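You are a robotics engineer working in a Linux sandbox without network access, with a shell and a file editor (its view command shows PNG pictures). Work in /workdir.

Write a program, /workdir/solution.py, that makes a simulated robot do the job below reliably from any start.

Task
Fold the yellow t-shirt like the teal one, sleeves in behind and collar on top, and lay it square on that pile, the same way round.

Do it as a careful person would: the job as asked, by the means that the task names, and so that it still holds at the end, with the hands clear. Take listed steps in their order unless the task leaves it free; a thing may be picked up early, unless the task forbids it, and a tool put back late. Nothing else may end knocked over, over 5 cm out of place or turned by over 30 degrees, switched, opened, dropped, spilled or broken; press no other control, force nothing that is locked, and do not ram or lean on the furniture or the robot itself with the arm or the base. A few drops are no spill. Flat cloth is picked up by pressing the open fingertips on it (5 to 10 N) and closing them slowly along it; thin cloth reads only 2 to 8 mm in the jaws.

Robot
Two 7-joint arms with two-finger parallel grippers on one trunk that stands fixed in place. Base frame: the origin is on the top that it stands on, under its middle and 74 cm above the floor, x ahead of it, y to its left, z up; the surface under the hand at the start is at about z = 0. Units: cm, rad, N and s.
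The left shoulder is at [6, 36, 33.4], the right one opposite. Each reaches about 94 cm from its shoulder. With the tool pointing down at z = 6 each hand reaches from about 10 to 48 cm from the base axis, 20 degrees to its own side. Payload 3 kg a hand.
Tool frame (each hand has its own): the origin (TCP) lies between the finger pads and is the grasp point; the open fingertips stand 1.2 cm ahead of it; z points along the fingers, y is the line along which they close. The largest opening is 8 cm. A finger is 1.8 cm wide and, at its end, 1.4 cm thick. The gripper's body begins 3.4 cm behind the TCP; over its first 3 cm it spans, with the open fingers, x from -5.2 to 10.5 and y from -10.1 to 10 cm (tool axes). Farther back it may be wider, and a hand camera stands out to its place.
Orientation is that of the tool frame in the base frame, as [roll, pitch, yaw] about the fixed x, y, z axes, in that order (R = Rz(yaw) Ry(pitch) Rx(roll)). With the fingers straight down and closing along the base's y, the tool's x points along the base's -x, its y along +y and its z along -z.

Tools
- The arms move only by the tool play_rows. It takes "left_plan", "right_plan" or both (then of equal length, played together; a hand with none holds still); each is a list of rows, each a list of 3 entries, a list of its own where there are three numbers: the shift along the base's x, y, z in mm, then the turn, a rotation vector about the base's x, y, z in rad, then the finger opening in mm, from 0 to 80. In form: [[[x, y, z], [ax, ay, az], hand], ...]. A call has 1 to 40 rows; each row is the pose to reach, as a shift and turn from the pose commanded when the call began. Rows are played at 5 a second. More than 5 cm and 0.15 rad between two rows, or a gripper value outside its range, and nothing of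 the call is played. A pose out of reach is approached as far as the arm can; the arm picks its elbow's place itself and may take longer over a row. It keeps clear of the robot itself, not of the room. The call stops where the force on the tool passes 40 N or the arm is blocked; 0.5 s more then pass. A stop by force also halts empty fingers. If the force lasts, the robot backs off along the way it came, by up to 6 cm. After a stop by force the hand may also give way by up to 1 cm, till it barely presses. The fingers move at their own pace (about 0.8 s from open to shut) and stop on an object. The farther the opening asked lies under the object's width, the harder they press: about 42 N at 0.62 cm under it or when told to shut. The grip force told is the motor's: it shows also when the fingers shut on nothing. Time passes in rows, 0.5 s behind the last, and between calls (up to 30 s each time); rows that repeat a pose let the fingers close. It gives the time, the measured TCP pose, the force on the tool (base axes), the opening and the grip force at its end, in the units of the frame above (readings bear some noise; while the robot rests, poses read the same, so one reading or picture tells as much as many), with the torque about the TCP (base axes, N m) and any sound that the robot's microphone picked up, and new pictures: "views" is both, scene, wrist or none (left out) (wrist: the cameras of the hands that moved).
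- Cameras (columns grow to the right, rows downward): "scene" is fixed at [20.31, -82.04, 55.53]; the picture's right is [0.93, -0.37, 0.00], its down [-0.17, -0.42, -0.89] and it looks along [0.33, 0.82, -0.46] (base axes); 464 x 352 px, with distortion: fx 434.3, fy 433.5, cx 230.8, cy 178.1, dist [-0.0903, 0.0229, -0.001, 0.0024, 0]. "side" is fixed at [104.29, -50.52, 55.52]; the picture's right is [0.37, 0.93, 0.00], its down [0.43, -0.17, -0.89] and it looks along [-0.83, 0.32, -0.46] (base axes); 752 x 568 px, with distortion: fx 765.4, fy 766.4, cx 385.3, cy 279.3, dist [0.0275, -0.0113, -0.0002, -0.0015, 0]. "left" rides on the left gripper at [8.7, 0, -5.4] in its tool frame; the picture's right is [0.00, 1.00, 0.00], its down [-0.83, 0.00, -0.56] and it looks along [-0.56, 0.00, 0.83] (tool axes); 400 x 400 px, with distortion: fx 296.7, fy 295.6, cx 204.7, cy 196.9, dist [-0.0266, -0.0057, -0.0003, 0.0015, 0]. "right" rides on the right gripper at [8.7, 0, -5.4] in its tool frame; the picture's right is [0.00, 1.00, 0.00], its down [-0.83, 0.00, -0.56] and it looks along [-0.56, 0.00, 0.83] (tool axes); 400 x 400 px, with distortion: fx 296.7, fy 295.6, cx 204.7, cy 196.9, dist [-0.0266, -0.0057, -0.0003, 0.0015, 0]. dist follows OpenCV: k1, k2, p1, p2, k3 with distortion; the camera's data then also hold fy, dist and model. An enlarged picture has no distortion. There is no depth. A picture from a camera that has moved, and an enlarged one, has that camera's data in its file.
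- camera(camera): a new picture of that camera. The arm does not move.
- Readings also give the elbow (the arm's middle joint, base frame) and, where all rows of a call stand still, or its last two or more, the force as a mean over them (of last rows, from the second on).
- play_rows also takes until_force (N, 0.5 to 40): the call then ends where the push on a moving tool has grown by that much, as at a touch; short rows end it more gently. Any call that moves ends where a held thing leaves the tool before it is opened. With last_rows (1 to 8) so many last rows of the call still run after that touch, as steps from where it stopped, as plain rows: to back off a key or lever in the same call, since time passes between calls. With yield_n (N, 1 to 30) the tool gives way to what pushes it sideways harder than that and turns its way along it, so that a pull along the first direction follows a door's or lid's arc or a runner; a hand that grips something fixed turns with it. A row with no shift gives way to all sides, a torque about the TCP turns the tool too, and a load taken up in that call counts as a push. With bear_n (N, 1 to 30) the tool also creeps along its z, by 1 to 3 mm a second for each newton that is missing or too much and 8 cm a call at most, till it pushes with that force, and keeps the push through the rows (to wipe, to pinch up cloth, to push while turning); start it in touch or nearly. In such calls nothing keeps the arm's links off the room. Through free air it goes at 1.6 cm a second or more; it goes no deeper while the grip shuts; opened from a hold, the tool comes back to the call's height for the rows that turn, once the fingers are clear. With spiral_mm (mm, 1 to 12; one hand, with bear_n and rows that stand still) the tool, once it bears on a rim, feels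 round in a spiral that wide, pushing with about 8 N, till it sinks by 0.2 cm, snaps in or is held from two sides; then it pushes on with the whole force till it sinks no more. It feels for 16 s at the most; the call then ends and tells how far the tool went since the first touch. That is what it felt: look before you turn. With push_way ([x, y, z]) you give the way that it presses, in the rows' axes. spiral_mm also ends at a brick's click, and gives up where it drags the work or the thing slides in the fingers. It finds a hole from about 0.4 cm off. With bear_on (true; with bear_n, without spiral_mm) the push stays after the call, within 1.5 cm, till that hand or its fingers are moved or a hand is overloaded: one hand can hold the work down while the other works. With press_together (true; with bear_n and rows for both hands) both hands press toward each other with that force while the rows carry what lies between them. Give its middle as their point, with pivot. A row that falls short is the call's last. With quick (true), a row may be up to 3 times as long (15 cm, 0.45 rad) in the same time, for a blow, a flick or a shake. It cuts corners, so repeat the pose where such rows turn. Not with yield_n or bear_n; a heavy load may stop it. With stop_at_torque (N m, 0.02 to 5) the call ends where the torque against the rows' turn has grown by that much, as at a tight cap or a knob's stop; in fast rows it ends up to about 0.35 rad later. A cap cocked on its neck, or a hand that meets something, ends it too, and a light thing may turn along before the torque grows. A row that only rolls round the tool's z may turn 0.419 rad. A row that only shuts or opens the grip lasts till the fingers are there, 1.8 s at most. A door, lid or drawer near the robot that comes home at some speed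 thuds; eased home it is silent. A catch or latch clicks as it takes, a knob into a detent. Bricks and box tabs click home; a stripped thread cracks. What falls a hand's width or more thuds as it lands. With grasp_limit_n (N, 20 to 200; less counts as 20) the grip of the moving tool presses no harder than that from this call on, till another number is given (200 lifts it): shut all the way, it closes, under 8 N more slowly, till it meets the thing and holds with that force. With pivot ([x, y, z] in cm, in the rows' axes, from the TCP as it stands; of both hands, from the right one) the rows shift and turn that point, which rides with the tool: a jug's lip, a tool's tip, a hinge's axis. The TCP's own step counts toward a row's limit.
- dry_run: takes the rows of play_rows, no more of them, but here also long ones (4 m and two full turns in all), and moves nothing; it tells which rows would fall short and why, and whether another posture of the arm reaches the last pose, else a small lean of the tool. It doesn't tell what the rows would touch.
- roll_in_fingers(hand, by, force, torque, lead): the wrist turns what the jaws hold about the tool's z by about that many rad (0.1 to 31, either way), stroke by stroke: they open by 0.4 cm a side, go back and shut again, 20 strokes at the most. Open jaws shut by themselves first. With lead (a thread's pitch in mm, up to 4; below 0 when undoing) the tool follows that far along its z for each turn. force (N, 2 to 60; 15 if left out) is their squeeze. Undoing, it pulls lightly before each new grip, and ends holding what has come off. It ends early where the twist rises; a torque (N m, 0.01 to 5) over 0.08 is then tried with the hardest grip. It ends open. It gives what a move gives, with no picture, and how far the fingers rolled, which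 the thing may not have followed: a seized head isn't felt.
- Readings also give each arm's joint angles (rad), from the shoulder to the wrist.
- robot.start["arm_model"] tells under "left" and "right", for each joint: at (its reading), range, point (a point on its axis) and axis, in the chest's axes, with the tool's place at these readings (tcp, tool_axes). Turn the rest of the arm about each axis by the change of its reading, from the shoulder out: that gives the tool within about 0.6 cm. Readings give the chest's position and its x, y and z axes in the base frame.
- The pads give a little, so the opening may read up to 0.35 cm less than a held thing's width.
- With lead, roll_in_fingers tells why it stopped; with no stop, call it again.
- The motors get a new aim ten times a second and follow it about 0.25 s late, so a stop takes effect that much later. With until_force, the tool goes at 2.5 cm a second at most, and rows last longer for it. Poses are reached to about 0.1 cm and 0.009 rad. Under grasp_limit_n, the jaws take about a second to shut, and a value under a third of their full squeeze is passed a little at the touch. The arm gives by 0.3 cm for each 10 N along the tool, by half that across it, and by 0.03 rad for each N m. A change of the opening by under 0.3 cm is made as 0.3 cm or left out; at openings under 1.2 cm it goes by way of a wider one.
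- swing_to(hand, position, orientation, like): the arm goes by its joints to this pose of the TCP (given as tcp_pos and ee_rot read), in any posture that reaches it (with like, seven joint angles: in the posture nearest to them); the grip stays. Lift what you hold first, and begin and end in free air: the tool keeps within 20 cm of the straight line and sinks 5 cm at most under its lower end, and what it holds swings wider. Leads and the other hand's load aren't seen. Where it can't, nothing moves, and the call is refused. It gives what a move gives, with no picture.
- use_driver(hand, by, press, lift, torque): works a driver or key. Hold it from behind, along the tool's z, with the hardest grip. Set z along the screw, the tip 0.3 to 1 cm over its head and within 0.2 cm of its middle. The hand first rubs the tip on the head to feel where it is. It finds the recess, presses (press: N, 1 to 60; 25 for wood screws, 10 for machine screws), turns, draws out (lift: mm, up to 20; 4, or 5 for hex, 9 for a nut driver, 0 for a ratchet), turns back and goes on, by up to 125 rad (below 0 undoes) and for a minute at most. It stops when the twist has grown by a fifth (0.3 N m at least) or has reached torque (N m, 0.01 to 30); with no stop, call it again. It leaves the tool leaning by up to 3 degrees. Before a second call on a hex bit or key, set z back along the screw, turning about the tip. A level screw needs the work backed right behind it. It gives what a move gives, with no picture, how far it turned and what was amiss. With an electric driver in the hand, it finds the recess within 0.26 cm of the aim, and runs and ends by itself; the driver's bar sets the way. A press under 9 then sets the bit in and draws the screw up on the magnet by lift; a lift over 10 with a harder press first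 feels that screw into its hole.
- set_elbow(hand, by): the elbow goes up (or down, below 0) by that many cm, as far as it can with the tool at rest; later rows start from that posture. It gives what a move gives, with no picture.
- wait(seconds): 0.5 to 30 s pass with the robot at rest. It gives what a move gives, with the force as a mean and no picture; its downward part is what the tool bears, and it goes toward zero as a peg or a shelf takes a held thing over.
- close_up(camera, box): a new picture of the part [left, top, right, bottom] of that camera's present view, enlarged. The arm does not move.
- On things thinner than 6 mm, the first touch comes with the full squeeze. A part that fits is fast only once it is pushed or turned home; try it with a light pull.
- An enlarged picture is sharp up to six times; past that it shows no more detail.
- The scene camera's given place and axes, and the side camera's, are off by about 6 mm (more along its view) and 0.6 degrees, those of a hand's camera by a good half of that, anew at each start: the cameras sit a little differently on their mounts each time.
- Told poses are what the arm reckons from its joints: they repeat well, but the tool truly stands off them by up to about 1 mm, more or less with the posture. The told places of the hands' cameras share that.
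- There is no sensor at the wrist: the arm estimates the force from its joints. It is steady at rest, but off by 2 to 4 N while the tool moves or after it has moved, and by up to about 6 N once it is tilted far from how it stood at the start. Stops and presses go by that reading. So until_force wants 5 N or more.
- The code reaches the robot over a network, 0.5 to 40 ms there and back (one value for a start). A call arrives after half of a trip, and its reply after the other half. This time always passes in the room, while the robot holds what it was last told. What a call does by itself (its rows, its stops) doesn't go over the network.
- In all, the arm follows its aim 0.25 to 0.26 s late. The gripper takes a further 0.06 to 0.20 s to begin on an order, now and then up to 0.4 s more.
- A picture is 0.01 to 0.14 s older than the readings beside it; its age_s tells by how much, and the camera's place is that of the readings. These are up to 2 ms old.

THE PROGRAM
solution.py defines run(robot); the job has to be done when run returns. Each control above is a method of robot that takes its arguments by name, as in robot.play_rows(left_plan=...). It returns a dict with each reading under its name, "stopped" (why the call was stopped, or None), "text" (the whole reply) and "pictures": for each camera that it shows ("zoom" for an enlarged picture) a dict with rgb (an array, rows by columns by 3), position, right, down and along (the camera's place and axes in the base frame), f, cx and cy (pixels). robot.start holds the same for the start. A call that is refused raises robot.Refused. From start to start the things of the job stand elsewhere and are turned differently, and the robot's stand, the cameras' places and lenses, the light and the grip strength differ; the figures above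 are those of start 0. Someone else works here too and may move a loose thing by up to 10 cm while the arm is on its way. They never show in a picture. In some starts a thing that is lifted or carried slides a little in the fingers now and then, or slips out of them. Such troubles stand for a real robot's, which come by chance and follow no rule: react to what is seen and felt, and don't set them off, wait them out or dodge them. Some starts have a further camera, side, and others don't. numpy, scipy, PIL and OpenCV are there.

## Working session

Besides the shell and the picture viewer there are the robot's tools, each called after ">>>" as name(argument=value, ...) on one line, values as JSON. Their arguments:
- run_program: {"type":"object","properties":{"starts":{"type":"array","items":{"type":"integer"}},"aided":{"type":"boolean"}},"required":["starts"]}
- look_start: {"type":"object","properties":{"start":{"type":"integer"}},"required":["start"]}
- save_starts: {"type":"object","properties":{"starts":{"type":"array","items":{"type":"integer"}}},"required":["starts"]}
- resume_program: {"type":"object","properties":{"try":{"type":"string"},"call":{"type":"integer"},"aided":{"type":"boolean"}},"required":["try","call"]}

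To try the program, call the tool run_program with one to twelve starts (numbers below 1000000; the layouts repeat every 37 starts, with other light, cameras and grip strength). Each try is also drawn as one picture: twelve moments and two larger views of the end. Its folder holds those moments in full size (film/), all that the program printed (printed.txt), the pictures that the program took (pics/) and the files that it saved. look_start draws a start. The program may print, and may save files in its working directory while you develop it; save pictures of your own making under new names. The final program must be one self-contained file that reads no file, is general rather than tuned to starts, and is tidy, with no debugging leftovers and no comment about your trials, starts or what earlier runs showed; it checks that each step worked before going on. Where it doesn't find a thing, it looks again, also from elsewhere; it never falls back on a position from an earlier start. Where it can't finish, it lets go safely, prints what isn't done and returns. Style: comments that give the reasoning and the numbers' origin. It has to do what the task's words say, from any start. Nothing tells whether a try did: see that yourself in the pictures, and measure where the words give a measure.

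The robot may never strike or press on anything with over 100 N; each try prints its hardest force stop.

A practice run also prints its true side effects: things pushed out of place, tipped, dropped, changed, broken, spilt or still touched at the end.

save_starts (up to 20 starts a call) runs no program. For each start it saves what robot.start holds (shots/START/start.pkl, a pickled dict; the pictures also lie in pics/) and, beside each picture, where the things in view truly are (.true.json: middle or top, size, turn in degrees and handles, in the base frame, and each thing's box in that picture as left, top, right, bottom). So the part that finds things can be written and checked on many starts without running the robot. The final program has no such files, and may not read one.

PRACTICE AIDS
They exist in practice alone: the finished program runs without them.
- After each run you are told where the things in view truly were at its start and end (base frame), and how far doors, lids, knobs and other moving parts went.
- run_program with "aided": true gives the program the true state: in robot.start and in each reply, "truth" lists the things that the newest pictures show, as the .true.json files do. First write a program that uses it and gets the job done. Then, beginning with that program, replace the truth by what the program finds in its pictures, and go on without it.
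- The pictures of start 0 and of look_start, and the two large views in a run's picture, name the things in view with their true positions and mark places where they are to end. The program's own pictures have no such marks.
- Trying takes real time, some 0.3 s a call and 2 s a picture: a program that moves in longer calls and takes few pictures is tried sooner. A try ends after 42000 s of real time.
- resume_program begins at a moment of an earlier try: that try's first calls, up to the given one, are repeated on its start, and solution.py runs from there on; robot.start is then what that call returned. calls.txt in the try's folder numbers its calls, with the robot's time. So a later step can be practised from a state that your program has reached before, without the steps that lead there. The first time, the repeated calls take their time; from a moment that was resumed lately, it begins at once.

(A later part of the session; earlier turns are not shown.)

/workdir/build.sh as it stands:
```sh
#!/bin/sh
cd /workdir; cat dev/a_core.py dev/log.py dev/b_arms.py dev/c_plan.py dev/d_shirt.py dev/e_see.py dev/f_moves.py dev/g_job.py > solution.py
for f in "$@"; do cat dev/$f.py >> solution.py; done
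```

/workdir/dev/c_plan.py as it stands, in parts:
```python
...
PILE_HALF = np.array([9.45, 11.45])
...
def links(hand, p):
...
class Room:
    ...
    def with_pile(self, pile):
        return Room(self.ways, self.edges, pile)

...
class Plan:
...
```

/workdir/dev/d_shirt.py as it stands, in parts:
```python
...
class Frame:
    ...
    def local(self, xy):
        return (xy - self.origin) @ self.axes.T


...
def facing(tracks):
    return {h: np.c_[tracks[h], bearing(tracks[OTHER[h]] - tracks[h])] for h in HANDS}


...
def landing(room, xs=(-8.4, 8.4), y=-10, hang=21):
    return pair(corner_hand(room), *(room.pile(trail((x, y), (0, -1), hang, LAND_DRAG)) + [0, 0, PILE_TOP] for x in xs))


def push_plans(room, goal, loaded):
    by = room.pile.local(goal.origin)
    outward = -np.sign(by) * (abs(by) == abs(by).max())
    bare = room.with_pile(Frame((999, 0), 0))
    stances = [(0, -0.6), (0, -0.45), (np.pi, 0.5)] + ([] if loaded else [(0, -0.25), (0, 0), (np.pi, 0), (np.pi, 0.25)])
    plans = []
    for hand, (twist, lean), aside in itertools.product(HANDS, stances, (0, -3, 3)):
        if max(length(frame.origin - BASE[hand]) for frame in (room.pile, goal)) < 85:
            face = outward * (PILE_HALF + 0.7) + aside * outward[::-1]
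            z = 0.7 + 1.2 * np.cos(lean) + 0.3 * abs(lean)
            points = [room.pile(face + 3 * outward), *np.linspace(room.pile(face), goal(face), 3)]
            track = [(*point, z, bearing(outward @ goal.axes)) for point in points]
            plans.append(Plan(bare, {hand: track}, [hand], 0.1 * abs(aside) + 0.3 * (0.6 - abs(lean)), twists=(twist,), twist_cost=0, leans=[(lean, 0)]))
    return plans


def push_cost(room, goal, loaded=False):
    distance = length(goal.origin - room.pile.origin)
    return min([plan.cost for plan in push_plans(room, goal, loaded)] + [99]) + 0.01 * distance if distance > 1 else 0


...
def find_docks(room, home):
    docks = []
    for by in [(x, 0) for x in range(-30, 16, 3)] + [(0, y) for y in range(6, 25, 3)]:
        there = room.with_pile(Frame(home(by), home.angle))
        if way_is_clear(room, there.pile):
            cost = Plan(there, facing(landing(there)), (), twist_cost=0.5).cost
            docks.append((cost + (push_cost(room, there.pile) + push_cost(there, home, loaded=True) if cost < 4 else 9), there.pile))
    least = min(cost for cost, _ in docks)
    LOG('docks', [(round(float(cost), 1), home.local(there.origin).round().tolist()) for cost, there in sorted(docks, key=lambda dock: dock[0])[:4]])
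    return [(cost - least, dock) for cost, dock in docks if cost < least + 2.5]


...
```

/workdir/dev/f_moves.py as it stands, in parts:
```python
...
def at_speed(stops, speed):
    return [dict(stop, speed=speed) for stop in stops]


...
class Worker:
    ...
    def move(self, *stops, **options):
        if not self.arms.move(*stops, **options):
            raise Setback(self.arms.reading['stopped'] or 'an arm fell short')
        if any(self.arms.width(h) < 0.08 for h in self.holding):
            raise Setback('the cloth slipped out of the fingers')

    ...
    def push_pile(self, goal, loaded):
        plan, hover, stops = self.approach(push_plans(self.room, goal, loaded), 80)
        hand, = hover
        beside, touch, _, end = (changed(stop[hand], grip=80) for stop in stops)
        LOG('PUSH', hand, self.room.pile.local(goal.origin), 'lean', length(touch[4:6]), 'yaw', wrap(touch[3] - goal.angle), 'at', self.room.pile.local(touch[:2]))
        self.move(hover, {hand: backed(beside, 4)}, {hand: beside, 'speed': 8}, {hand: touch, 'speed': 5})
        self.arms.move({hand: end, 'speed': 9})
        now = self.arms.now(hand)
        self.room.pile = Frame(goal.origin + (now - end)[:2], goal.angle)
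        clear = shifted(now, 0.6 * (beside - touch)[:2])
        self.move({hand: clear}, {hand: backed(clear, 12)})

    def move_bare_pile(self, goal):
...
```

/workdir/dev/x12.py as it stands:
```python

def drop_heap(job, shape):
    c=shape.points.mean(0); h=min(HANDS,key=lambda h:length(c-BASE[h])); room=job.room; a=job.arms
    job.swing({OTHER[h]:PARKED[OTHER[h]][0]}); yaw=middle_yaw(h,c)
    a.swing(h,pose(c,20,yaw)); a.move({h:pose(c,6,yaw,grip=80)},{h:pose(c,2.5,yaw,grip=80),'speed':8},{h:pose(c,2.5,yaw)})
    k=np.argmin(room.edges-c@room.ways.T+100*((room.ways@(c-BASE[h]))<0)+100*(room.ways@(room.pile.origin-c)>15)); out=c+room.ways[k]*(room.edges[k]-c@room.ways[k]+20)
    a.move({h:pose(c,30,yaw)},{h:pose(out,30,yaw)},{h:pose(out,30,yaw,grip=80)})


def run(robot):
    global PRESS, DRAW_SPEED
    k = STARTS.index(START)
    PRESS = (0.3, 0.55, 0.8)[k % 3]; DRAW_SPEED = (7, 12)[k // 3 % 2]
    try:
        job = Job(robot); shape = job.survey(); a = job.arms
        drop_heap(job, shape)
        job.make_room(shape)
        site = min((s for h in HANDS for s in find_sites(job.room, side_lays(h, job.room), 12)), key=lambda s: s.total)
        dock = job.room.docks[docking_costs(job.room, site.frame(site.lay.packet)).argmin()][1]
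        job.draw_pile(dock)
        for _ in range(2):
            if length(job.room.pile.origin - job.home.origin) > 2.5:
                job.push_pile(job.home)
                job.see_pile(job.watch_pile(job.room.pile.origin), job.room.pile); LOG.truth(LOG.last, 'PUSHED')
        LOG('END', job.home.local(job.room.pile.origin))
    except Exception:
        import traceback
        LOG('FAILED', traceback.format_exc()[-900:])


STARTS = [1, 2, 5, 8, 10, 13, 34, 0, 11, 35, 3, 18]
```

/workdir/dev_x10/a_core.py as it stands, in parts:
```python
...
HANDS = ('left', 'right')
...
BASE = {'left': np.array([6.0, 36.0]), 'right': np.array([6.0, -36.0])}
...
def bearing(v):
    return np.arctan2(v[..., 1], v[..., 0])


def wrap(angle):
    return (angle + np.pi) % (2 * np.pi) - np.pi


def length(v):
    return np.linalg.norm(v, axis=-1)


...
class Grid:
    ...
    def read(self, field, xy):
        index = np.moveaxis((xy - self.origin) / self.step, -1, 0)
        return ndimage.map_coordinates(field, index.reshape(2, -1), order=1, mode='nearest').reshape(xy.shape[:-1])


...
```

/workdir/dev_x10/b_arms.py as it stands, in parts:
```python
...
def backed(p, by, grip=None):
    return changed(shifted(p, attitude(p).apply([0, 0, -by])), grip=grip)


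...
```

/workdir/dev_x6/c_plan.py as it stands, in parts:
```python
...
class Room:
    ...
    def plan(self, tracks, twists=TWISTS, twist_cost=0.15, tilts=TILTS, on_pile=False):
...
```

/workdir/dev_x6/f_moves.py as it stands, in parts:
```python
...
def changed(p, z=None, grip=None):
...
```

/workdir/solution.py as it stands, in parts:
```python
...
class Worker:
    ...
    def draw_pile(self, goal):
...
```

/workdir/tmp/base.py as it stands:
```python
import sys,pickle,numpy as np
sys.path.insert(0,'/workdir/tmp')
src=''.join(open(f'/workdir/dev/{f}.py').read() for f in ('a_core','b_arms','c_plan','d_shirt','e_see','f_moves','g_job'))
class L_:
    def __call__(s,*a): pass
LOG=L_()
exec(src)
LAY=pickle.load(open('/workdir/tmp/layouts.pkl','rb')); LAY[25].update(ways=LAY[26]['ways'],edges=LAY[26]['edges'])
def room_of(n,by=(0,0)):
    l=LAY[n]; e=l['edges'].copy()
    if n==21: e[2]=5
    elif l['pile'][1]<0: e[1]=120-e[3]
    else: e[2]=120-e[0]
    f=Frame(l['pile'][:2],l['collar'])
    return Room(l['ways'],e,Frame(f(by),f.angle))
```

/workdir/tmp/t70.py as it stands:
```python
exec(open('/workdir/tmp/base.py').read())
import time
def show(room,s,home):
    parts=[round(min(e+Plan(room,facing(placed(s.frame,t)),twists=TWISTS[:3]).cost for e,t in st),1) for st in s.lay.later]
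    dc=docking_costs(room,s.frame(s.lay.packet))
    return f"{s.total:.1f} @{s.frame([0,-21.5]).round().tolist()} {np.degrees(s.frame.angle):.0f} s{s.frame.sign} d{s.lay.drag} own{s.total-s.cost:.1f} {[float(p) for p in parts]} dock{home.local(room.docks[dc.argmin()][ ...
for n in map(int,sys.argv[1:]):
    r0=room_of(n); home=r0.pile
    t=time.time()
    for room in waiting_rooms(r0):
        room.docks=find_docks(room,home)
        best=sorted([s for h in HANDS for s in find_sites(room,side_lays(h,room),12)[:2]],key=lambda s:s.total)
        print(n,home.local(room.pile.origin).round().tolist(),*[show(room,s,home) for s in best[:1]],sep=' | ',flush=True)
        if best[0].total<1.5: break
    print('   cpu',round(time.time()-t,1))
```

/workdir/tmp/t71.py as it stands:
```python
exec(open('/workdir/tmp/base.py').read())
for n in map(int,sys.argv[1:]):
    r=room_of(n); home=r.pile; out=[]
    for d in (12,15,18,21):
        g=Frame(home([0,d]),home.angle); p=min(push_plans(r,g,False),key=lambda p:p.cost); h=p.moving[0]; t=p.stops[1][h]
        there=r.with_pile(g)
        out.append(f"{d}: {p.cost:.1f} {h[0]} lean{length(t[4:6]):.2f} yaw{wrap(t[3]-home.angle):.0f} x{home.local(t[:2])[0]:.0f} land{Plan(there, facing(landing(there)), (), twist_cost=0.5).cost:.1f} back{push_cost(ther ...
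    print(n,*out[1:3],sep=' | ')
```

```bash
cd /workdir && python - <<'EOF'
p='dev/d_shirt.py'; s=open(p).read()
a=s.index("def push_plans"); b=s.index("def push_cost")
s=s[:a]+'''def push_plans(room, goal, loaded):
    by = room.pile.local(goal.origin)
    outward = -np.sign(by) * (abs(by) == abs(by).max())
    stances = [(0, -0.6), (0, -0.45), (np.pi, 0.5)] + ([] if loaded else [(0, -0.25), (0, 0), (np.pi, 0.25)])
    stances = [(twist, lean, aside, 80, 0.1 * abs(aside) + 0.3 * (0.6 - abs(lean))) for twist, lean in stances for aside in (0, -3, 3)]
    if not loaded:
        stances += [(twist, -0.32, 0, 0, 0.04 * length(by)) for twist in (np.pi / 2, -np.pi / 2)]
    bare, plans = room.with_pile(Frame((999, 0), 0)), []
    for hand, (twist, lean, aside, opening, cost) in itertools.product(HANDS, stances):
        if max(length(frame.origin - BASE[hand]) for frame in (room.pile, goal)) < 85:
            face = outward * (PILE_HALF + (0.7 if opening else 1.2)) + aside * outward[::-1]
            z = (0.7 if opening else 1.2) + 1.2 * np.cos(lean) + 0.3 * abs(lean)
            points = [room.pile(face + 3 * outward), *np.linspace(room.pile(face), goal(face), 3)]
            track = [(*point, z, bearing(outward @ goal.axes)) for point in points]
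            plans.append(Plan(bare, {hand: track}, [hand], cost, opening, twists=(twist,), twist_cost=0, leans=[(lean, 0)]))
    return plans


'''+s[b:]
open(p,'w').write(s)
p='dev/f_moves.py'; s=open(p).read()
s=s.replace("beside, touch, _, end = (changed(stop[hand], grip=80) for stop in stops)","above, beside, touch, _, end = (changed(stop[hand], grip=plan.note) for stop in (hover, *stops))")
s=s.replace("self.move(hover, {hand: backed(beside, 4)}","self.move({hand: above}, {hand: backed(beside, 4)}")
s=s.replace("self.move({hand: clear}, {hand: backed(clear, 12)})","self.move({hand: clear}, {hand: backed(clear, 8)}, {hand: backed(clear, 12, 80)})")
open(p,'w').write(s)
EOF
OMP_NUM_THREADS=1 python tmp/t71.py 0 4 11 17 18 19 20 22 31 36 & (OMP_NUM_THREADS=1 python tmp/t70.py 1 2 5 6 10 13 34 > tmp/o1.txt); wait; cat tmp/o1.txt
```

```text
0 | 15: 0.9 r lean0.32 yaw-2 x0 land0.1 back0.5 | 18: 1.0 r lean0.32 yaw-2 x0 land0.1 back0.5
4 | 15: 1.4 r lean0.32 yaw-2 x0 land0.3 back0.5 | 18: 1.4 r lean0.32 yaw-2 x0 land0.1 back0.5
11 | 15: 7.5 r lean0.32 yaw-2 x0 land0.3 back0.5 | 18: 6.7 r lean0.32 yaw-2 x0 land0.2 back0.5
17 | 15: 4.2 r lean0.32 yaw-2 x0 land0.3 back0.5 | 18: 3.8 r lean0.32 yaw-2 x0 land0.2 back0.5
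18 | 15: 6.4 r lean0.32 yaw-2 x0 land0.3 back0.5 | 18: 5.5 r lean0.32 yaw-2 x0 land0.2 back0.5
19 | 15: 1.1 r lean0.32 yaw-2 x0 land0.2 back0.5 | 18: 1.1 r lean0.32 yaw-2 x0 land0.1 back0.5
20 | 15: 2.7 r lean0.32 yaw-2 x0 land0.2 back0.5 | 18: 2.5 r lean0.32 yaw-2 x0 land0.1 back0.5
22 | 15: 1.3 r lean0.32 yaw-2 x0 land0.2 back0.5 | 18: 1.3 r lean0.32 yaw-2 x0 land0.1 back0.5
31 | 15: 1.0 r lean0.60 yaw3 x3 land1.0 back0.5 | 18: 1.2 r lean0.32 yaw-2 x0 land0.7 back0.5
36 | 15: 2.2 r lean0.32 yaw-2 x0 land0.2 back0.5 | 18: 2.1 r lean0.32 yaw-2 x0 land0.1 back0.5
1 | [0.0, 0.0] | 3.5 @[24.0, 6.0] 130 s-1 d14 own0.7 [0.3, 0.9, 1.2] dock[0.0, 0.0] 0.1
1 | [-42.0, -0.0] | 1.4 @[36.0, 20.0] 60 s-1 d14 own0.1 [0.0, 0.3, 0.6] dock[-27.0, 0.0] 0.4
   cpu 17.4
2 | [0.0, 0.0] | 6.8 @[22.0, 0.0] 280 s1 d14 own0.5 [0.8, 2.2, 0.3] dock[0.0, 0.0] 0.0
2 | [-33.0, -0.0] | 3.7 @[44.0, 20.0] 320 s-1 d4 own0.1 [0.6, 0.4, 0.1] dock[-18.0, -0.0] 0.9
2 | [12.0, -0.0] | 2.7 @[26.0, 6.0] 130 s-1 d9 own0.4 [0.2, 0.5, 0.8] dock[12.0, -0.0] 0.2
   cpu 20.6
5 | [0.0, 0.0] | 4.7 @[28.0, 14.0] 210 s1 d14 own0.4 [0.0, 0.6, 2.6] dock[0.0, 0.0] 0.0
5 | [-48.0, -0.0] | 3.9 @[40.0, 26.0] 50 s-1 d14 own0.1 [0.1, 1.6, 0.4] dock[-30.0, 0.0] 0.6
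5 | [12.0, -0.0] | 3.4 @[30.0, 20.0] 70 s-1 d14 own0.3 [0.3, 0.5, 1.2] dock[9.0, -0.0] 1.0
   cpu 24.6
6 | [0.0, 0.0] | 3.7 @[28.0, 16.0] 220 s1 d14 own0.2 [0.1, 0.9, 1.2] dock[0.0, 0.0] 0.0
6 | [-48.0, -0.0] | 7.0 @[46.0, 34.0] 0 s-1 d14 own0.4 [0.2, 4.6, 0.0] dock[-30.0, -0.0] 0.3
6 | [12.0, 0.0] | 3.4 @[32.0, 18.0] 60 s-1 d14 own0.1 [0.0, 0.5, 0.8] dock[9.0, 0.0] 1.5
   cpu 23.1
10 | [0.0, 0.0] | 9.2 @[24.0, -2.0] 240 s1 d14 own0.6 [0.1, 0.7, 0.5] dock[0.0, 0.0] 0.0
10 | [-39.0, 0.0] | 3.5 @[34.0, 28.0] 80 s-1 d14 own0.3 [0.2, 0.5, 1.1] dock[-30.0, 0.0] 0.3
10 | [18.0, -0.0] | 3.2 @[40.0, 8.0] 40 s1 d4 own0.2 [0.3, 0.0, 0.0] dock[15.0, -0.0] 0.7
   cpu 24.0
13 | [0.0, 0.0] | 5.5 @[22.0, 0.0] 280 s1 d14 own0.5 [0.7, 2.2, 0.3] dock[0.0, 0.0] 0.0
13 | [-33.0, 0.0] | 2.8 @[36.0, 18.0] 60 s-1 d14 own0.1 [0.1, 0.4, 0.6] dock[-18.0, 0.0] 0.5
13 | [15.0, -0.0] | 4.9 @[24.0, 2.0] 70 s-1 d14 own0.8 [0.2, 1.4, 0.2] dock[15.0, -0.0] 1.0
   cpu 23.0
34 | [0.0, 0.0] | 11.5 @[22.0, 6.0] 130 s-1 d14 own1.3 [0.7, 1.5, 2.6] dock[0.0, 0.0] 0.6
34 | [-39.0, -0.0] | 2.5 @[34.0, 22.0] 60 s-1 d14 own0.1 [0.1, 0.7, 0.9] dock[-21.0, -0.0] 0.6
34 | [15.0, -0.0] | 6.9 @[26.0, 14.0] 210 s1 d14 own0.6 [0.1, 1.2, 2.6] dock[15.0, -0.0] 0.2
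   cpu 27.4
```

```bash
cd /workdir && python - <<'EOF'
p='dev/d_shirt.py'; s=open(p).read()
a=s.index("def push_plans"); b=s.index("def push_cost")
s=s[:a]+'''def push_plans(room, goal, loaded):
    by = room.pile.local(goal.origin)
    outward = -np.sign(by) * (abs(by) == abs(by).max())
    stances = [(0, -0.6), (0, -0.45), (np.pi, 0.55)] + ([] if loaded else [(0, -0.25), (0, 0), (np.pi, 0.25)])
    bare, plans = room.with_pile(Frame((999, 0), 0)), []
    for hand, (twist, lean), aside in itertools.product(HANDS, stances, (0, -3.3, 3.3)):
        if max(length(frame.origin - BASE[hand]) for frame in (room.pile, goal)) < 85:
            face = outward * (PILE_HALF + 0.7) + aside * outward[::-1]
            points = [room.pile(face + 3 * outward), *np.linspace(room.pile(face), goal(face), 3)]
            track = [(*point, 1.2 + 1.2 * np.cos(lean) + 0.3 * abs(lean), bearing(outward @ goal.axes)) for point in points]
            plans.append(Plan(bare, {hand: track}, [hand], 0.1 * abs(aside) + 0.3 * (0.6 - abs(lean)), twists=(twist,), twist_cost=0, leans=[(lean, 0), (lean, -0.16)]))
    return plans


'''+s[b:]
open(p,'w').write(s)
p='dev/f_moves.py'; s=open(p).read()
s=s.replace("above, beside, touch, _, end = (changed(stop[hand], grip=plan.note) for stop in (hover, *stops))","beside, touch, middle, end = (changed(stop[hand], grip=80) for stop in stops)")
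s=s.replace("self.move({hand: above}, {hand: backed(beside, 4)}","self.move(hover, {hand: backed(beside, 4)}").replace("self.arms.move({hand: end, 'speed': 9})","self.arms.move(*at_speed([{hand: middle}, {hand: end}], 9))")
s=s.replace("self.move({hand: clear}, {hand: backed(clear, 8)}, {hand: backed(clear, 12, 80)})","self.move({hand: clear}, {hand: backed(clear, 12)})")
open(p,'w').write(s)
EOF
cat > tmp/t71.py <<'EOF'
exec(open('/workdir/tmp/base.py').read())
for n in map(int,sys.argv[1:]):
    r=room_of(n); home=r.pile; out=[]
    for d in ((0,18),(3,18),(4.5,21)):
        g=Frame(home(d),home.angle); p=min(push_plans(r,g,False),key=lambda p:p.cost); h=p.moving[0]; t=p.stops[1][h]
        there=r.with_pile(g)
        out.append(f"{d}: {p.cost:.1f} {h[0]} lean{length(t[4:6]):.2f} yaw{wrap(t[3]-home.angle):.0f} x{home.local(t[:2])[0]:.0f} span{min(links(h,s[h])[1] for s in p.stops):.1f} land{Plan(there, facing(landing(there)), (), twist_cost=0.5).cost:.1f} back{push_cost(there,home,True):.1f}")
    print(n,*out,sep=' | ')
EOF
OMP_NUM_THREADS=1 python tmp/t71.py 0 4 11 17 18 19 20 22 31 35 36
```

```text
0 | (0, 18): 0.7 r lean0.32 yaw0 x3 span23.2 land0.1 back0.5 | (3, 18): 0.7 r lean0.32 yaw0 x3 span24.6 land0.1 back0.5 | (4.5, 21): 0.7 r lean0.32 yaw0 x3 span24.8 land0.1 back0.6
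4 | (0, 18): 1.0 r lean0.60 yaw-3 x3 span23.0 land0.1 back0.5 | (3, 18): 0.7 r lean0.33 yaw0 x3 span23.4 land0.1 back0.5 | (4.5, 21): 0.7 r lean0.33 yaw0 x3 span24.1 land0.1 back0.6
11 | (0, 18): 2.7 r lean0.65 yaw-3 x3 span21.4 land0.2 back0.5 | (3, 18): 1.1 r lean0.65 yaw-3 x3 span23.2 land0.1 back0.5 | (4.5, 21): 1.4 r lean0.65 yaw-3 x3 span23.5 land0.1 back0.6
17 | (0, 18): 1.8 r lean0.65 yaw-3 x3 span21.8 land0.2 back0.5 | (3, 18): 0.9 r lean0.65 yaw-3 x3 span24.2 land0.1 back0.5 | (4.5, 21): 0.8 r lean0.32 yaw0 x3 span22.7 land0.1 back0.6
18 | (0, 18): 2.4 r lean0.65 yaw-3 x3 span21.5 land0.2 back0.5 | (3, 18): 1.0 r lean0.65 yaw-3 x3 span23.6 land0.1 back0.5 | (4.5, 21): 1.2 r lean0.32 yaw0 x3 span22.1 land0.1 back0.6
19 | (0, 18): 0.9 r lean0.32 yaw0 x3 span22.5 land0.1 back0.5 | (3, 18): 0.7 r lean0.32 yaw0 x3 span23.9 land0.1 back0.5 | (4.5, 21): 0.7 r lean0.32 yaw0 x3 span24.2 land0.1 back0.6
20 | (0, 18): 1.5 r lean0.65 yaw-3 x3 span22.3 land0.1 back0.5 | (3, 18): 0.9 r lean0.65 yaw-3 x3 span24.5 land0.1 back0.5 | (4.5, 21): 0.8 r lean0.32 yaw0 x3 span22.9 land0.1 back0.6
22 | (0, 18): 1.1 r lean0.32 yaw0 x3 span22.2 land0.1 back0.5 | (3, 18): 0.7 r lean0.32 yaw0 x3 span23.5 land0.1 back0.5 | (4.5, 21): 0.7 r lean0.32 yaw0 x3 span24.0 land0.1 back0.6
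31 | (0, 18): 0.8 r lean0.60 yaw3 x3 span23.8 land0.7 back0.5 | (3, 18): 0.5 r lean0.60 yaw3 x-0 span23.5 land0.3 back0.5 | (4.5, 21): 0.4 r lean0.54 yaw3 x0 span23.5 land0.1 back0.6
35 | (0, 18): 0.7 r lean0.45 yaw-3 x3 span23.2 land0.9 back0.5 | (3, 18): 0.4 r lean0.54 yaw-3 x0 span23.0 land0.5 back0.5 | (4.5, 21): 0.4 r lean0.54 yaw-3 x0 span24.1 land0.1 back0.6
36 | (0, 18): 1.3 r lean0.60 yaw-3 x3 span22.5 land0.1 back0.5 | (3, 18): 0.8 r lean0.32 yaw0 x3 span22.8 land0.1 back0.5 | (4.5, 21): 0.7 r lean0.32 yaw0 x3 span23.3 land0.1 back0.6
```

```bash
cd /workdir && python - <<'EOF'
p='dev/d_shirt.py'; s=open(p).read()
s=s.replace("stances = [(0, -0.6), (0, -0.45), (np.pi, 0.55)] + ([] if loaded else [(0, -0.25), (0, 0), (np.pi, 0.25)])","stances = [(0, -0.6), (0, -0.45)] + ([] if loaded else [(0, -0.2), (np.pi, 0), (np.pi, 0.25)])")
s=s.replace("for by in [(x, 0) for x in range(-30, 16, 3)] + [(0, y) for y in range(6, 25, 3)]:","for by in [(x, 0) for x in range(-33, 19, 3)] + [(slant * y, y) for y in (9, 13, 17, 21) for slant in (0, 0.2, -0.2)]:")
s=s.replace("if cost < 4 else 9)","if cost < 2.5 else 9)")
open(p,'w').write(s)
p='dev/x12.py'; s=open(p).read()
s=s.replace("job.draw_pile(dock)","job.move_bare_pile(dock)").replace("job.push_pile(job.home)","job.push_pile(job.home, True)")
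s=s.replace("        drop_heap(job, shape)\n","        if job.home.origin[1] < 0: drop_heap(job, shape)\n")
s=s.replace("rep","rep")
s=s.replace("STARTS = [1, 2, 5, 8, 10, 13, 34, 0, 11, 35, 3, 18]","STARTS = [1, 2, 5, 6, 10, 13, 34, 4, 11, 35, 30, 18]")
open(p,'w').write(s)
EOF
./build.sh x12
```

```text
(no output)
```

>>> run_program(starts=[1,2,5,6,10,13,34,4,11,35,30,18], aided=true)

```text
start 1: the program ran to its end; ended at 63 s after 40 calls; force stops 0; side effects: child pile was pushed out of place; picture: runs/022_start1/film.png
truly, at the start (base frame, cm): yellow t-shirt middle [27.6, 32.4, 2.8], its own corners (two of the hem, then the upper outer ends) [[31.4, 27.1, 0.2], [34.7, 35.6, 0.2], [34.1, 39.6, 0.1], [25.8, 23.3, 0.1]], the middle of its top edge [21.2, 40.4, 0.2], 21% lying open; folded teal t-shirt middle [50.1, 17.4, 3.1], turned 53.0 degrees; folded white t-shirt middle [49.6, 16.8, 1.0], turned 50.0 degrees
truly, at the end (base frame, cm): yellow t-shirt middle [27.6, 32.4, 2.8], its own corners (two of the hem, then the upper outer ends) [[31.4, 27.1, 0.2], [34.7, 35.6, 0.2], [34.1, 39.6, 0.1], [25.8, 23.3, 0.1]], the middle of its top edge [21.2, 40.4, 0.2], 21% lying open

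start 2: the program ran to its end; ended at 62 s after 20 calls; force stops 0; side effects: none; picture: runs/022_start2/film.png
truly, at the start (base frame, cm): yellow t-shirt middle [25.2, 30.7, 2.8], its own corners (two of the hem, then the upper outer ends) [[27.8, 24.7, 0.2], [32.8, 32.3, 0.2], [33.0, 36.4, 0.1], [21.6, 22.2, 0.1]], the middle of its top edge [20.6, 39.8, 0.2], 21% lying open; folded teal t-shirt middle [43.6, 10.8, 3.1], turned 43.0 degrees; folded white t-shirt middle [43.6, 10.7, 1.0], turned 40.0 degrees
truly, at the end (base frame, cm): yellow t-shirt middle [25.2, 30.7, 2.8], its own corners (two of the hem, then the upper outer ends) [[27.8, 24.7, 0.2], [32.8, 32.3, 0.2], [33.0, 36.4, 0.1], [21.6, 22.2, 0.1]], the middle of its top edge [20.6, 39.8, 0.2], 21% lying open; folded teal t-shirt middle [44.5, 11.1, 3.1], turned 46.0 degrees; folded white t-shirt middle [44.6, 11.1, 1.0], turned 45.0 degrees

start 5: the program ran to its end; ended at 70 s after 26 calls; force stops 1, the hardest at 40 N; side effects: none; picture: runs/022_start5/film.png
truly, at the start (base frame, cm): yellow t-shirt middle [32.6, 47.5, 2.8], its own corners (two of the hem, then the upper outer ends) [[35.8, 41.8, 0.2], [39.9, 50.0, 0.2], [39.6, 54.1, 0.1], [30.0, 38.5, 0.1]], the middle of its top edge [26.9, 55.9, 0.2], 20% lying open; folded teal t-shirt middle [57.5, 30.2, 3.1], turned 50.0 degrees; folded white t-shirt middle [57.1, 29.8, 1.0], turned 47.0 degrees
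truly, at the end (base frame, cm): yellow t-shirt middle [32.6, 47.5, 2.8], its own corners (two of the hem, then the upper outer ends) [[35.8, 41.8, 0.2], [39.9, 50.0, 0.2], [39.6, 54.1, 0.1], [30.0, 38.5, 0.1]], the middle of its top edge [26.9, 55.9, 0.2], 20% lying open; folded teal t-shirt middle [58.2, 30.0, 3.1], turned 54.0 degrees; folded white t-shirt middle [57.9, 29.9, 1.0], turned 52.0 degrees

start 6: the program ran to its end; ended at 79 s after 26 calls; force stops 0; side effects: none; picture: runs/022_start6/film.png
truly, at the start (base frame, cm): yellow t-shirt middle [32.5, 49.1, 2.8], its own corners (two of the hem, then the upper outer ends) [[36.4, 43.9, 0.2], [39.4, 52.6, 0.2], [38.7, 56.6, 0.1], [31.0, 39.9, 0.1]], the middle of its top edge [25.8, 56.8, 0.2], 20% lying open; folded teal t-shirt middle [58.5, 31.6, 3.1], turned 48.0 degrees; folded white t-shirt middle [58.2, 31.2, 1.0], turned 45.0 degrees
truly, at the end (base frame, cm): yellow t-shirt middle [32.5, 49.1, 2.8], its own corners (two of the hem, then the upper outer ends) [[36.4, 43.9, 0.2], [39.4, 52.6, 0.2], [38.7, 56.6, 0.1], [31.0, 39.9, 0.1]], the middle of its top edge [25.8, 56.8, 0.2], 20% lying open; folded teal t-shirt middle [59.2, 31.1, 3.1], turned 50.0 degrees; folded white t-shirt middle [59.1, 31.1, 1.0], turned 47.0 degrees

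start 10: the program ran to its end; ended at 65 s after 19 calls; force stops 0; side effects: none; picture: runs/022_start10/film.png
truly, at the start (base frame, cm): yellow t-shirt middle [36.5, 50.5, 2.8], its own corners (two of the hem, then the upper outer ends) [[37.0, 43.9, 0.2], [44.2, 49.7, 0.2], [45.7, 53.4, 0.1], [30.3, 43.5, 0.1]], the middle of its top edge [35.0, 60.5, 0.2], 20% lying open; folded teal t-shirt middle [52.2, 26.6, 3.1], turned 55.0 degrees; folded white t-shirt middle [51.6, 25.9, 1.0], turned 53.0 degrees
truly, at the end (base frame, cm): yellow t-shirt middle [36.5, 50.5, 2.8], its own corners (two of the hem, then the upper outer ends) [[37.0, 43.9, 0.2], [44.2, 49.7, 0.2], [45.7, 53.4, 0.1], [30.3, 43.5, 0.1]], the middle of its top edge [35.0, 60.5, 0.2], 20% lying open; folded teal t-shirt middle [52.6, 26.7, 3.1], turned 59.0 degrees; folded white t-shirt middle [52.2, 26.4, 1.0], turned 58.0 degrees

start 13: the program ran to its end; ended at 93 s after 40 calls; force stops 0; side effects: child pile was pushed out of place; picture: runs/022_start13/film.png
truly, at the start (base frame, cm): yellow t-shirt middle [30.2, 34.6, 2.8], its own corners (two of the hem, then the upper outer ends) [[33.5, 29.0, 0.2], [37.5, 37.3, 0.2], [37.1, 41.3, 0.1], [27.7, 25.6, 0.1]], the middle of its top edge [24.4, 42.9, 0.2], 21% lying open; folded teal t-shirt middle [45.7, 11.0, 3.1], turned 49.0 degrees; folded white t-shirt middle [45.3, 10.6, 1.0], turned 47.0 degrees
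truly, at the end (base frame, cm): yellow t-shirt middle [30.2, 34.6, 2.8], its own corners (two of the hem, then the upper outer ends) [[33.5, 29.0, 0.2], [37.5, 37.3, 0.2], [37.1, 41.3, 0.1], [27.7, 25.6, 0.1]], the middle of its top edge [24.4, 42.9, 0.2], 21% lying open; folded teal t-shirt middle [27.7, -12.8, 3.1], turned 54.0 degrees; folded white t-shirt middle [27.5, -13.0, 1.0], turned 53.0 degrees

start 34: the program ran to its end; ended at 86 s after 45 calls; force stops 0; side effects: child pile was pushed out of place; picture: runs/022_start34/film.png
truly, at the start (base frame, cm): yellow t-shirt middle [26.8, 39.0, 2.8], its own corners (two of the hem, then the upper outer ends) [[27.7, 32.5, 0.2], [34.5, 38.7, 0.2], [35.8, 42.6, 0.1], [21.0, 31.7, 0.1]], the middle of its top edge [24.7, 49.0, 0.2], 20% lying open; folded teal t-shirt middle [44.2, 18.1, 3.1], turned 49.0 degrees; folded white t-shirt middle [43.7, 17.8, 1.0], turned 46.0 degrees
truly, at the end (base frame, cm): yellow t-shirt middle [26.8, 39.0, 2.8], its own corners (two of the hem, then the upper outer ends) [[27.7, 32.5, 0.2], [34.5, 38.7, 0.2], [35.8, 42.6, 0.1], [21.0, 31.7, 0.1]], the middle of its top edge [24.7, 49.0, 0.2], 20% lying open; folded teal t-shirt middle [23.4, -7.6, 3.1], turned 53.0 degrees; folded white t-shirt middle [23.3, -7.7, 1.0], turned 52.0 degrees

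start 4: the program ran to its end; ended at 85 s after 50 calls; force stops 2, the hardest at 40 N; side effects: child tee on the floor; child pile was pushed out of place; picture: runs/022_start4/film.png
truly, at the start (base frame, cm): yellow t-shirt middle [37.7, -17.4, 2.8], its own corners (two of the hem, then the upper outer ends) [[32.4, -21.1, 0.2], [40.9, -24.4, 0.2], [44.9, -23.8, 0.1], [28.6, -15.6, 0.1]], the middle of its top edge [45.6, -11.0, 0.2], 21% lying open; folded teal t-shirt middle [26.1, -46.5, 3.1], turned -44.0 degrees; folded white t-shirt middle [25.8, -46.4, 1.0], turned -47.0 degrees
truly, at the end (base frame, cm): yellow t-shirt middle [12.7, -64.4, -72.8], its own corners (two of the hem, then the upper outer ends) [[-1.0, -76.6, -73.8], [-3.6, -63.4, -72.4], [14.1, -51.3, -71.5], [32.0, -69.7, -73.2]], the middle of its top edge [24.7, -60.0, -73.7], 47% lying open; folded teal t-shirt middle [31.6, -38.8, 3.1], turned -30.0 degrees; folded white t-shirt middle [30.3, -39.3, 1.0], turned -31.0 degrees

start 11: the program ran to its end; ended at 75 s after 36 calls; force stops 3, the hardest at 40 N; side effects: child tee on the floor; picture: runs/022_start11/film.png
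truly, at the start (base frame, cm): yellow t-shirt middle [43.7, -23.0, 2.8], its own corners (two of the hem, then the upper outer ends) [[37.8, -25.9, 0.2], [45.8, -30.4, 0.2], [49.9, -30.4, 0.1], [34.9, -19.8, 0.1]], the middle of its top edge [52.4, -17.8, 0.2], 21% lying open; folded teal t-shirt middle [25.7, -44.3, 3.1], turned -46.0 degrees; folded white t-shirt middle [25.4, -44.3, 1.0], turned -48.0 degrees
truly, at the end (base frame, cm): yellow t-shirt middle [73.3, -57.3, -71.6], its own corners (two of the hem, then the upper outer ends) [[72.9, -67.9, -73.8], [73.0, -66.3, -69.8], [70.0, -64.7, -73.8], [59.8, -57.7, -73.6]], the middle of its top edge [80.7, -52.5, -73.8], 20% lying open; folded teal t-shirt middle [25.8, -44.2, 3.1], turned -48.0 degrees; folded white t-shirt middle [26.1, -43.5, 1.0], turned -46.0 degrees

start 35: the program ran to its end; ended at 87 s after 43 calls; force stops 5, the hardest at 40 N; side effects: child tee on the floor; picture: runs/022_start35/film.png
truly, at the start (base frame, cm): yellow t-shirt middle [38.8, -27.5, 2.8], its own corners (two of the hem, then the upper outer ends) [[32.6, -29.7, 0.2], [40.0, -35.1, 0.2], [44.1, -35.5, 0.1], [30.4, -23.4, 0.1]], the middle of its top edge [48.1, -23.3, 0.2], 20% lying open; folded teal t-shirt middle [22.8, -51.0, 3.1], turned -43.0 degrees; folded white t-shirt middle [22.4, -50.8, 1.0], turned -45.0 degrees
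truly, at the end (base frame, cm): yellow t-shirt middle [72.2, -63.1, -71.7], its own corners (two of the hem, then the upper outer ends) [[71.5, -74.5, -73.3], [68.6, -67.2, -71.0], [69.7, -68.4, -73.9], [59.9, -62.8, -73.6]], the middle of its top edge [81.5, -60.5, -73.8], 21% lying open; folded teal t-shirt middle [23.6, -48.6, 3.1], turned -45.0 degrees; folded white t-shirt middle [24.0, -47.4, 1.0], turned -42.0 degrees

start 30: the program ran to its end; ended at 64 s after 44 calls; force stops 1, the hardest at 40 N; side effects: child tee on the floor; child pile was pushed out of place; picture: runs/022_start30/film.png
truly, at the start (base frame, cm): yellow t-shirt middle [39.8, -28.3, 2.8], its own corners (two of the hem, then the upper outer ends) [[35.6, -33.3, 0.2], [44.8, -34.3, 0.2], [48.5, -32.6, 0.1], [30.5, -29.0, 0.1]], the middle of its top edge [45.7, -20.0, 0.2], 21% lying open; folded teal t-shirt middle [24.3, -51.0, 3.1], turned -47.0 degrees; folded white t-shirt middle [24.1, -51.0, 1.0], turned -50.0 degrees
truly, at the end (base frame, cm): yellow t-shirt middle [71.7, -63.6, -72.5], its own corners (two of the hem, then the upper outer ends) [[64.0, -69.8, -73.8], [81.3, -78.1, -73.5], [71.6, -65.3, -73.9], [53.9, -65.2, -73.9]], the middle of its top edge [73.5, -54.3, -73.9], 36% lying open; folded teal t-shirt middle [32.8, -41.5, 3.1], turned -31.0 degrees; folded white t-shirt middle [30.6, -42.0, 1.0], turned -32.0 degrees

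start 18: the program ran to its end; ended at 91 s after 44 calls; force stops 4, the hardest at 40 N; side effects: child tee on the floor; picture: runs/022_start18/film.png
truly, at the start (base frame, cm): yellow t-shirt middle [39.7, -16.6, 2.8], its own corners (two of the hem, then the upper outer ends) [[33.2, -17.7, 0.2], [39.5, -24.3, 0.2], [43.4, -25.5, 0.1], [32.2, -11.0, 0.1]], the middle of its top edge [49.6, -14.2, 0.2], 20% lying open; folded teal t-shirt middle [25.7, -44.0, 3.1], turned -43.0 degrees; folded white t-shirt middle [25.3, -43.8, 1.0], turned -45.0 degrees
truly, at the end (base frame, cm): yellow t-shirt middle [70.5, 13.8, -71.8], its own corners (two of the hem, then the upper outer ends) [[63.4, 2.6, -73.4], [78.5, 22.7, -73.1], [71.4, 7.9, -73.9], [57.8, 8.6, -72.7]], the middle of its top edge [78.7, 18.2, -73.9], 23% lying open; folded teal t-shirt middle [25.5, -43.7, 3.1], turned -44.0 degrees; folded white t-shirt middle [25.7, -42.8, 1.0], turned -42.0 degrees
```

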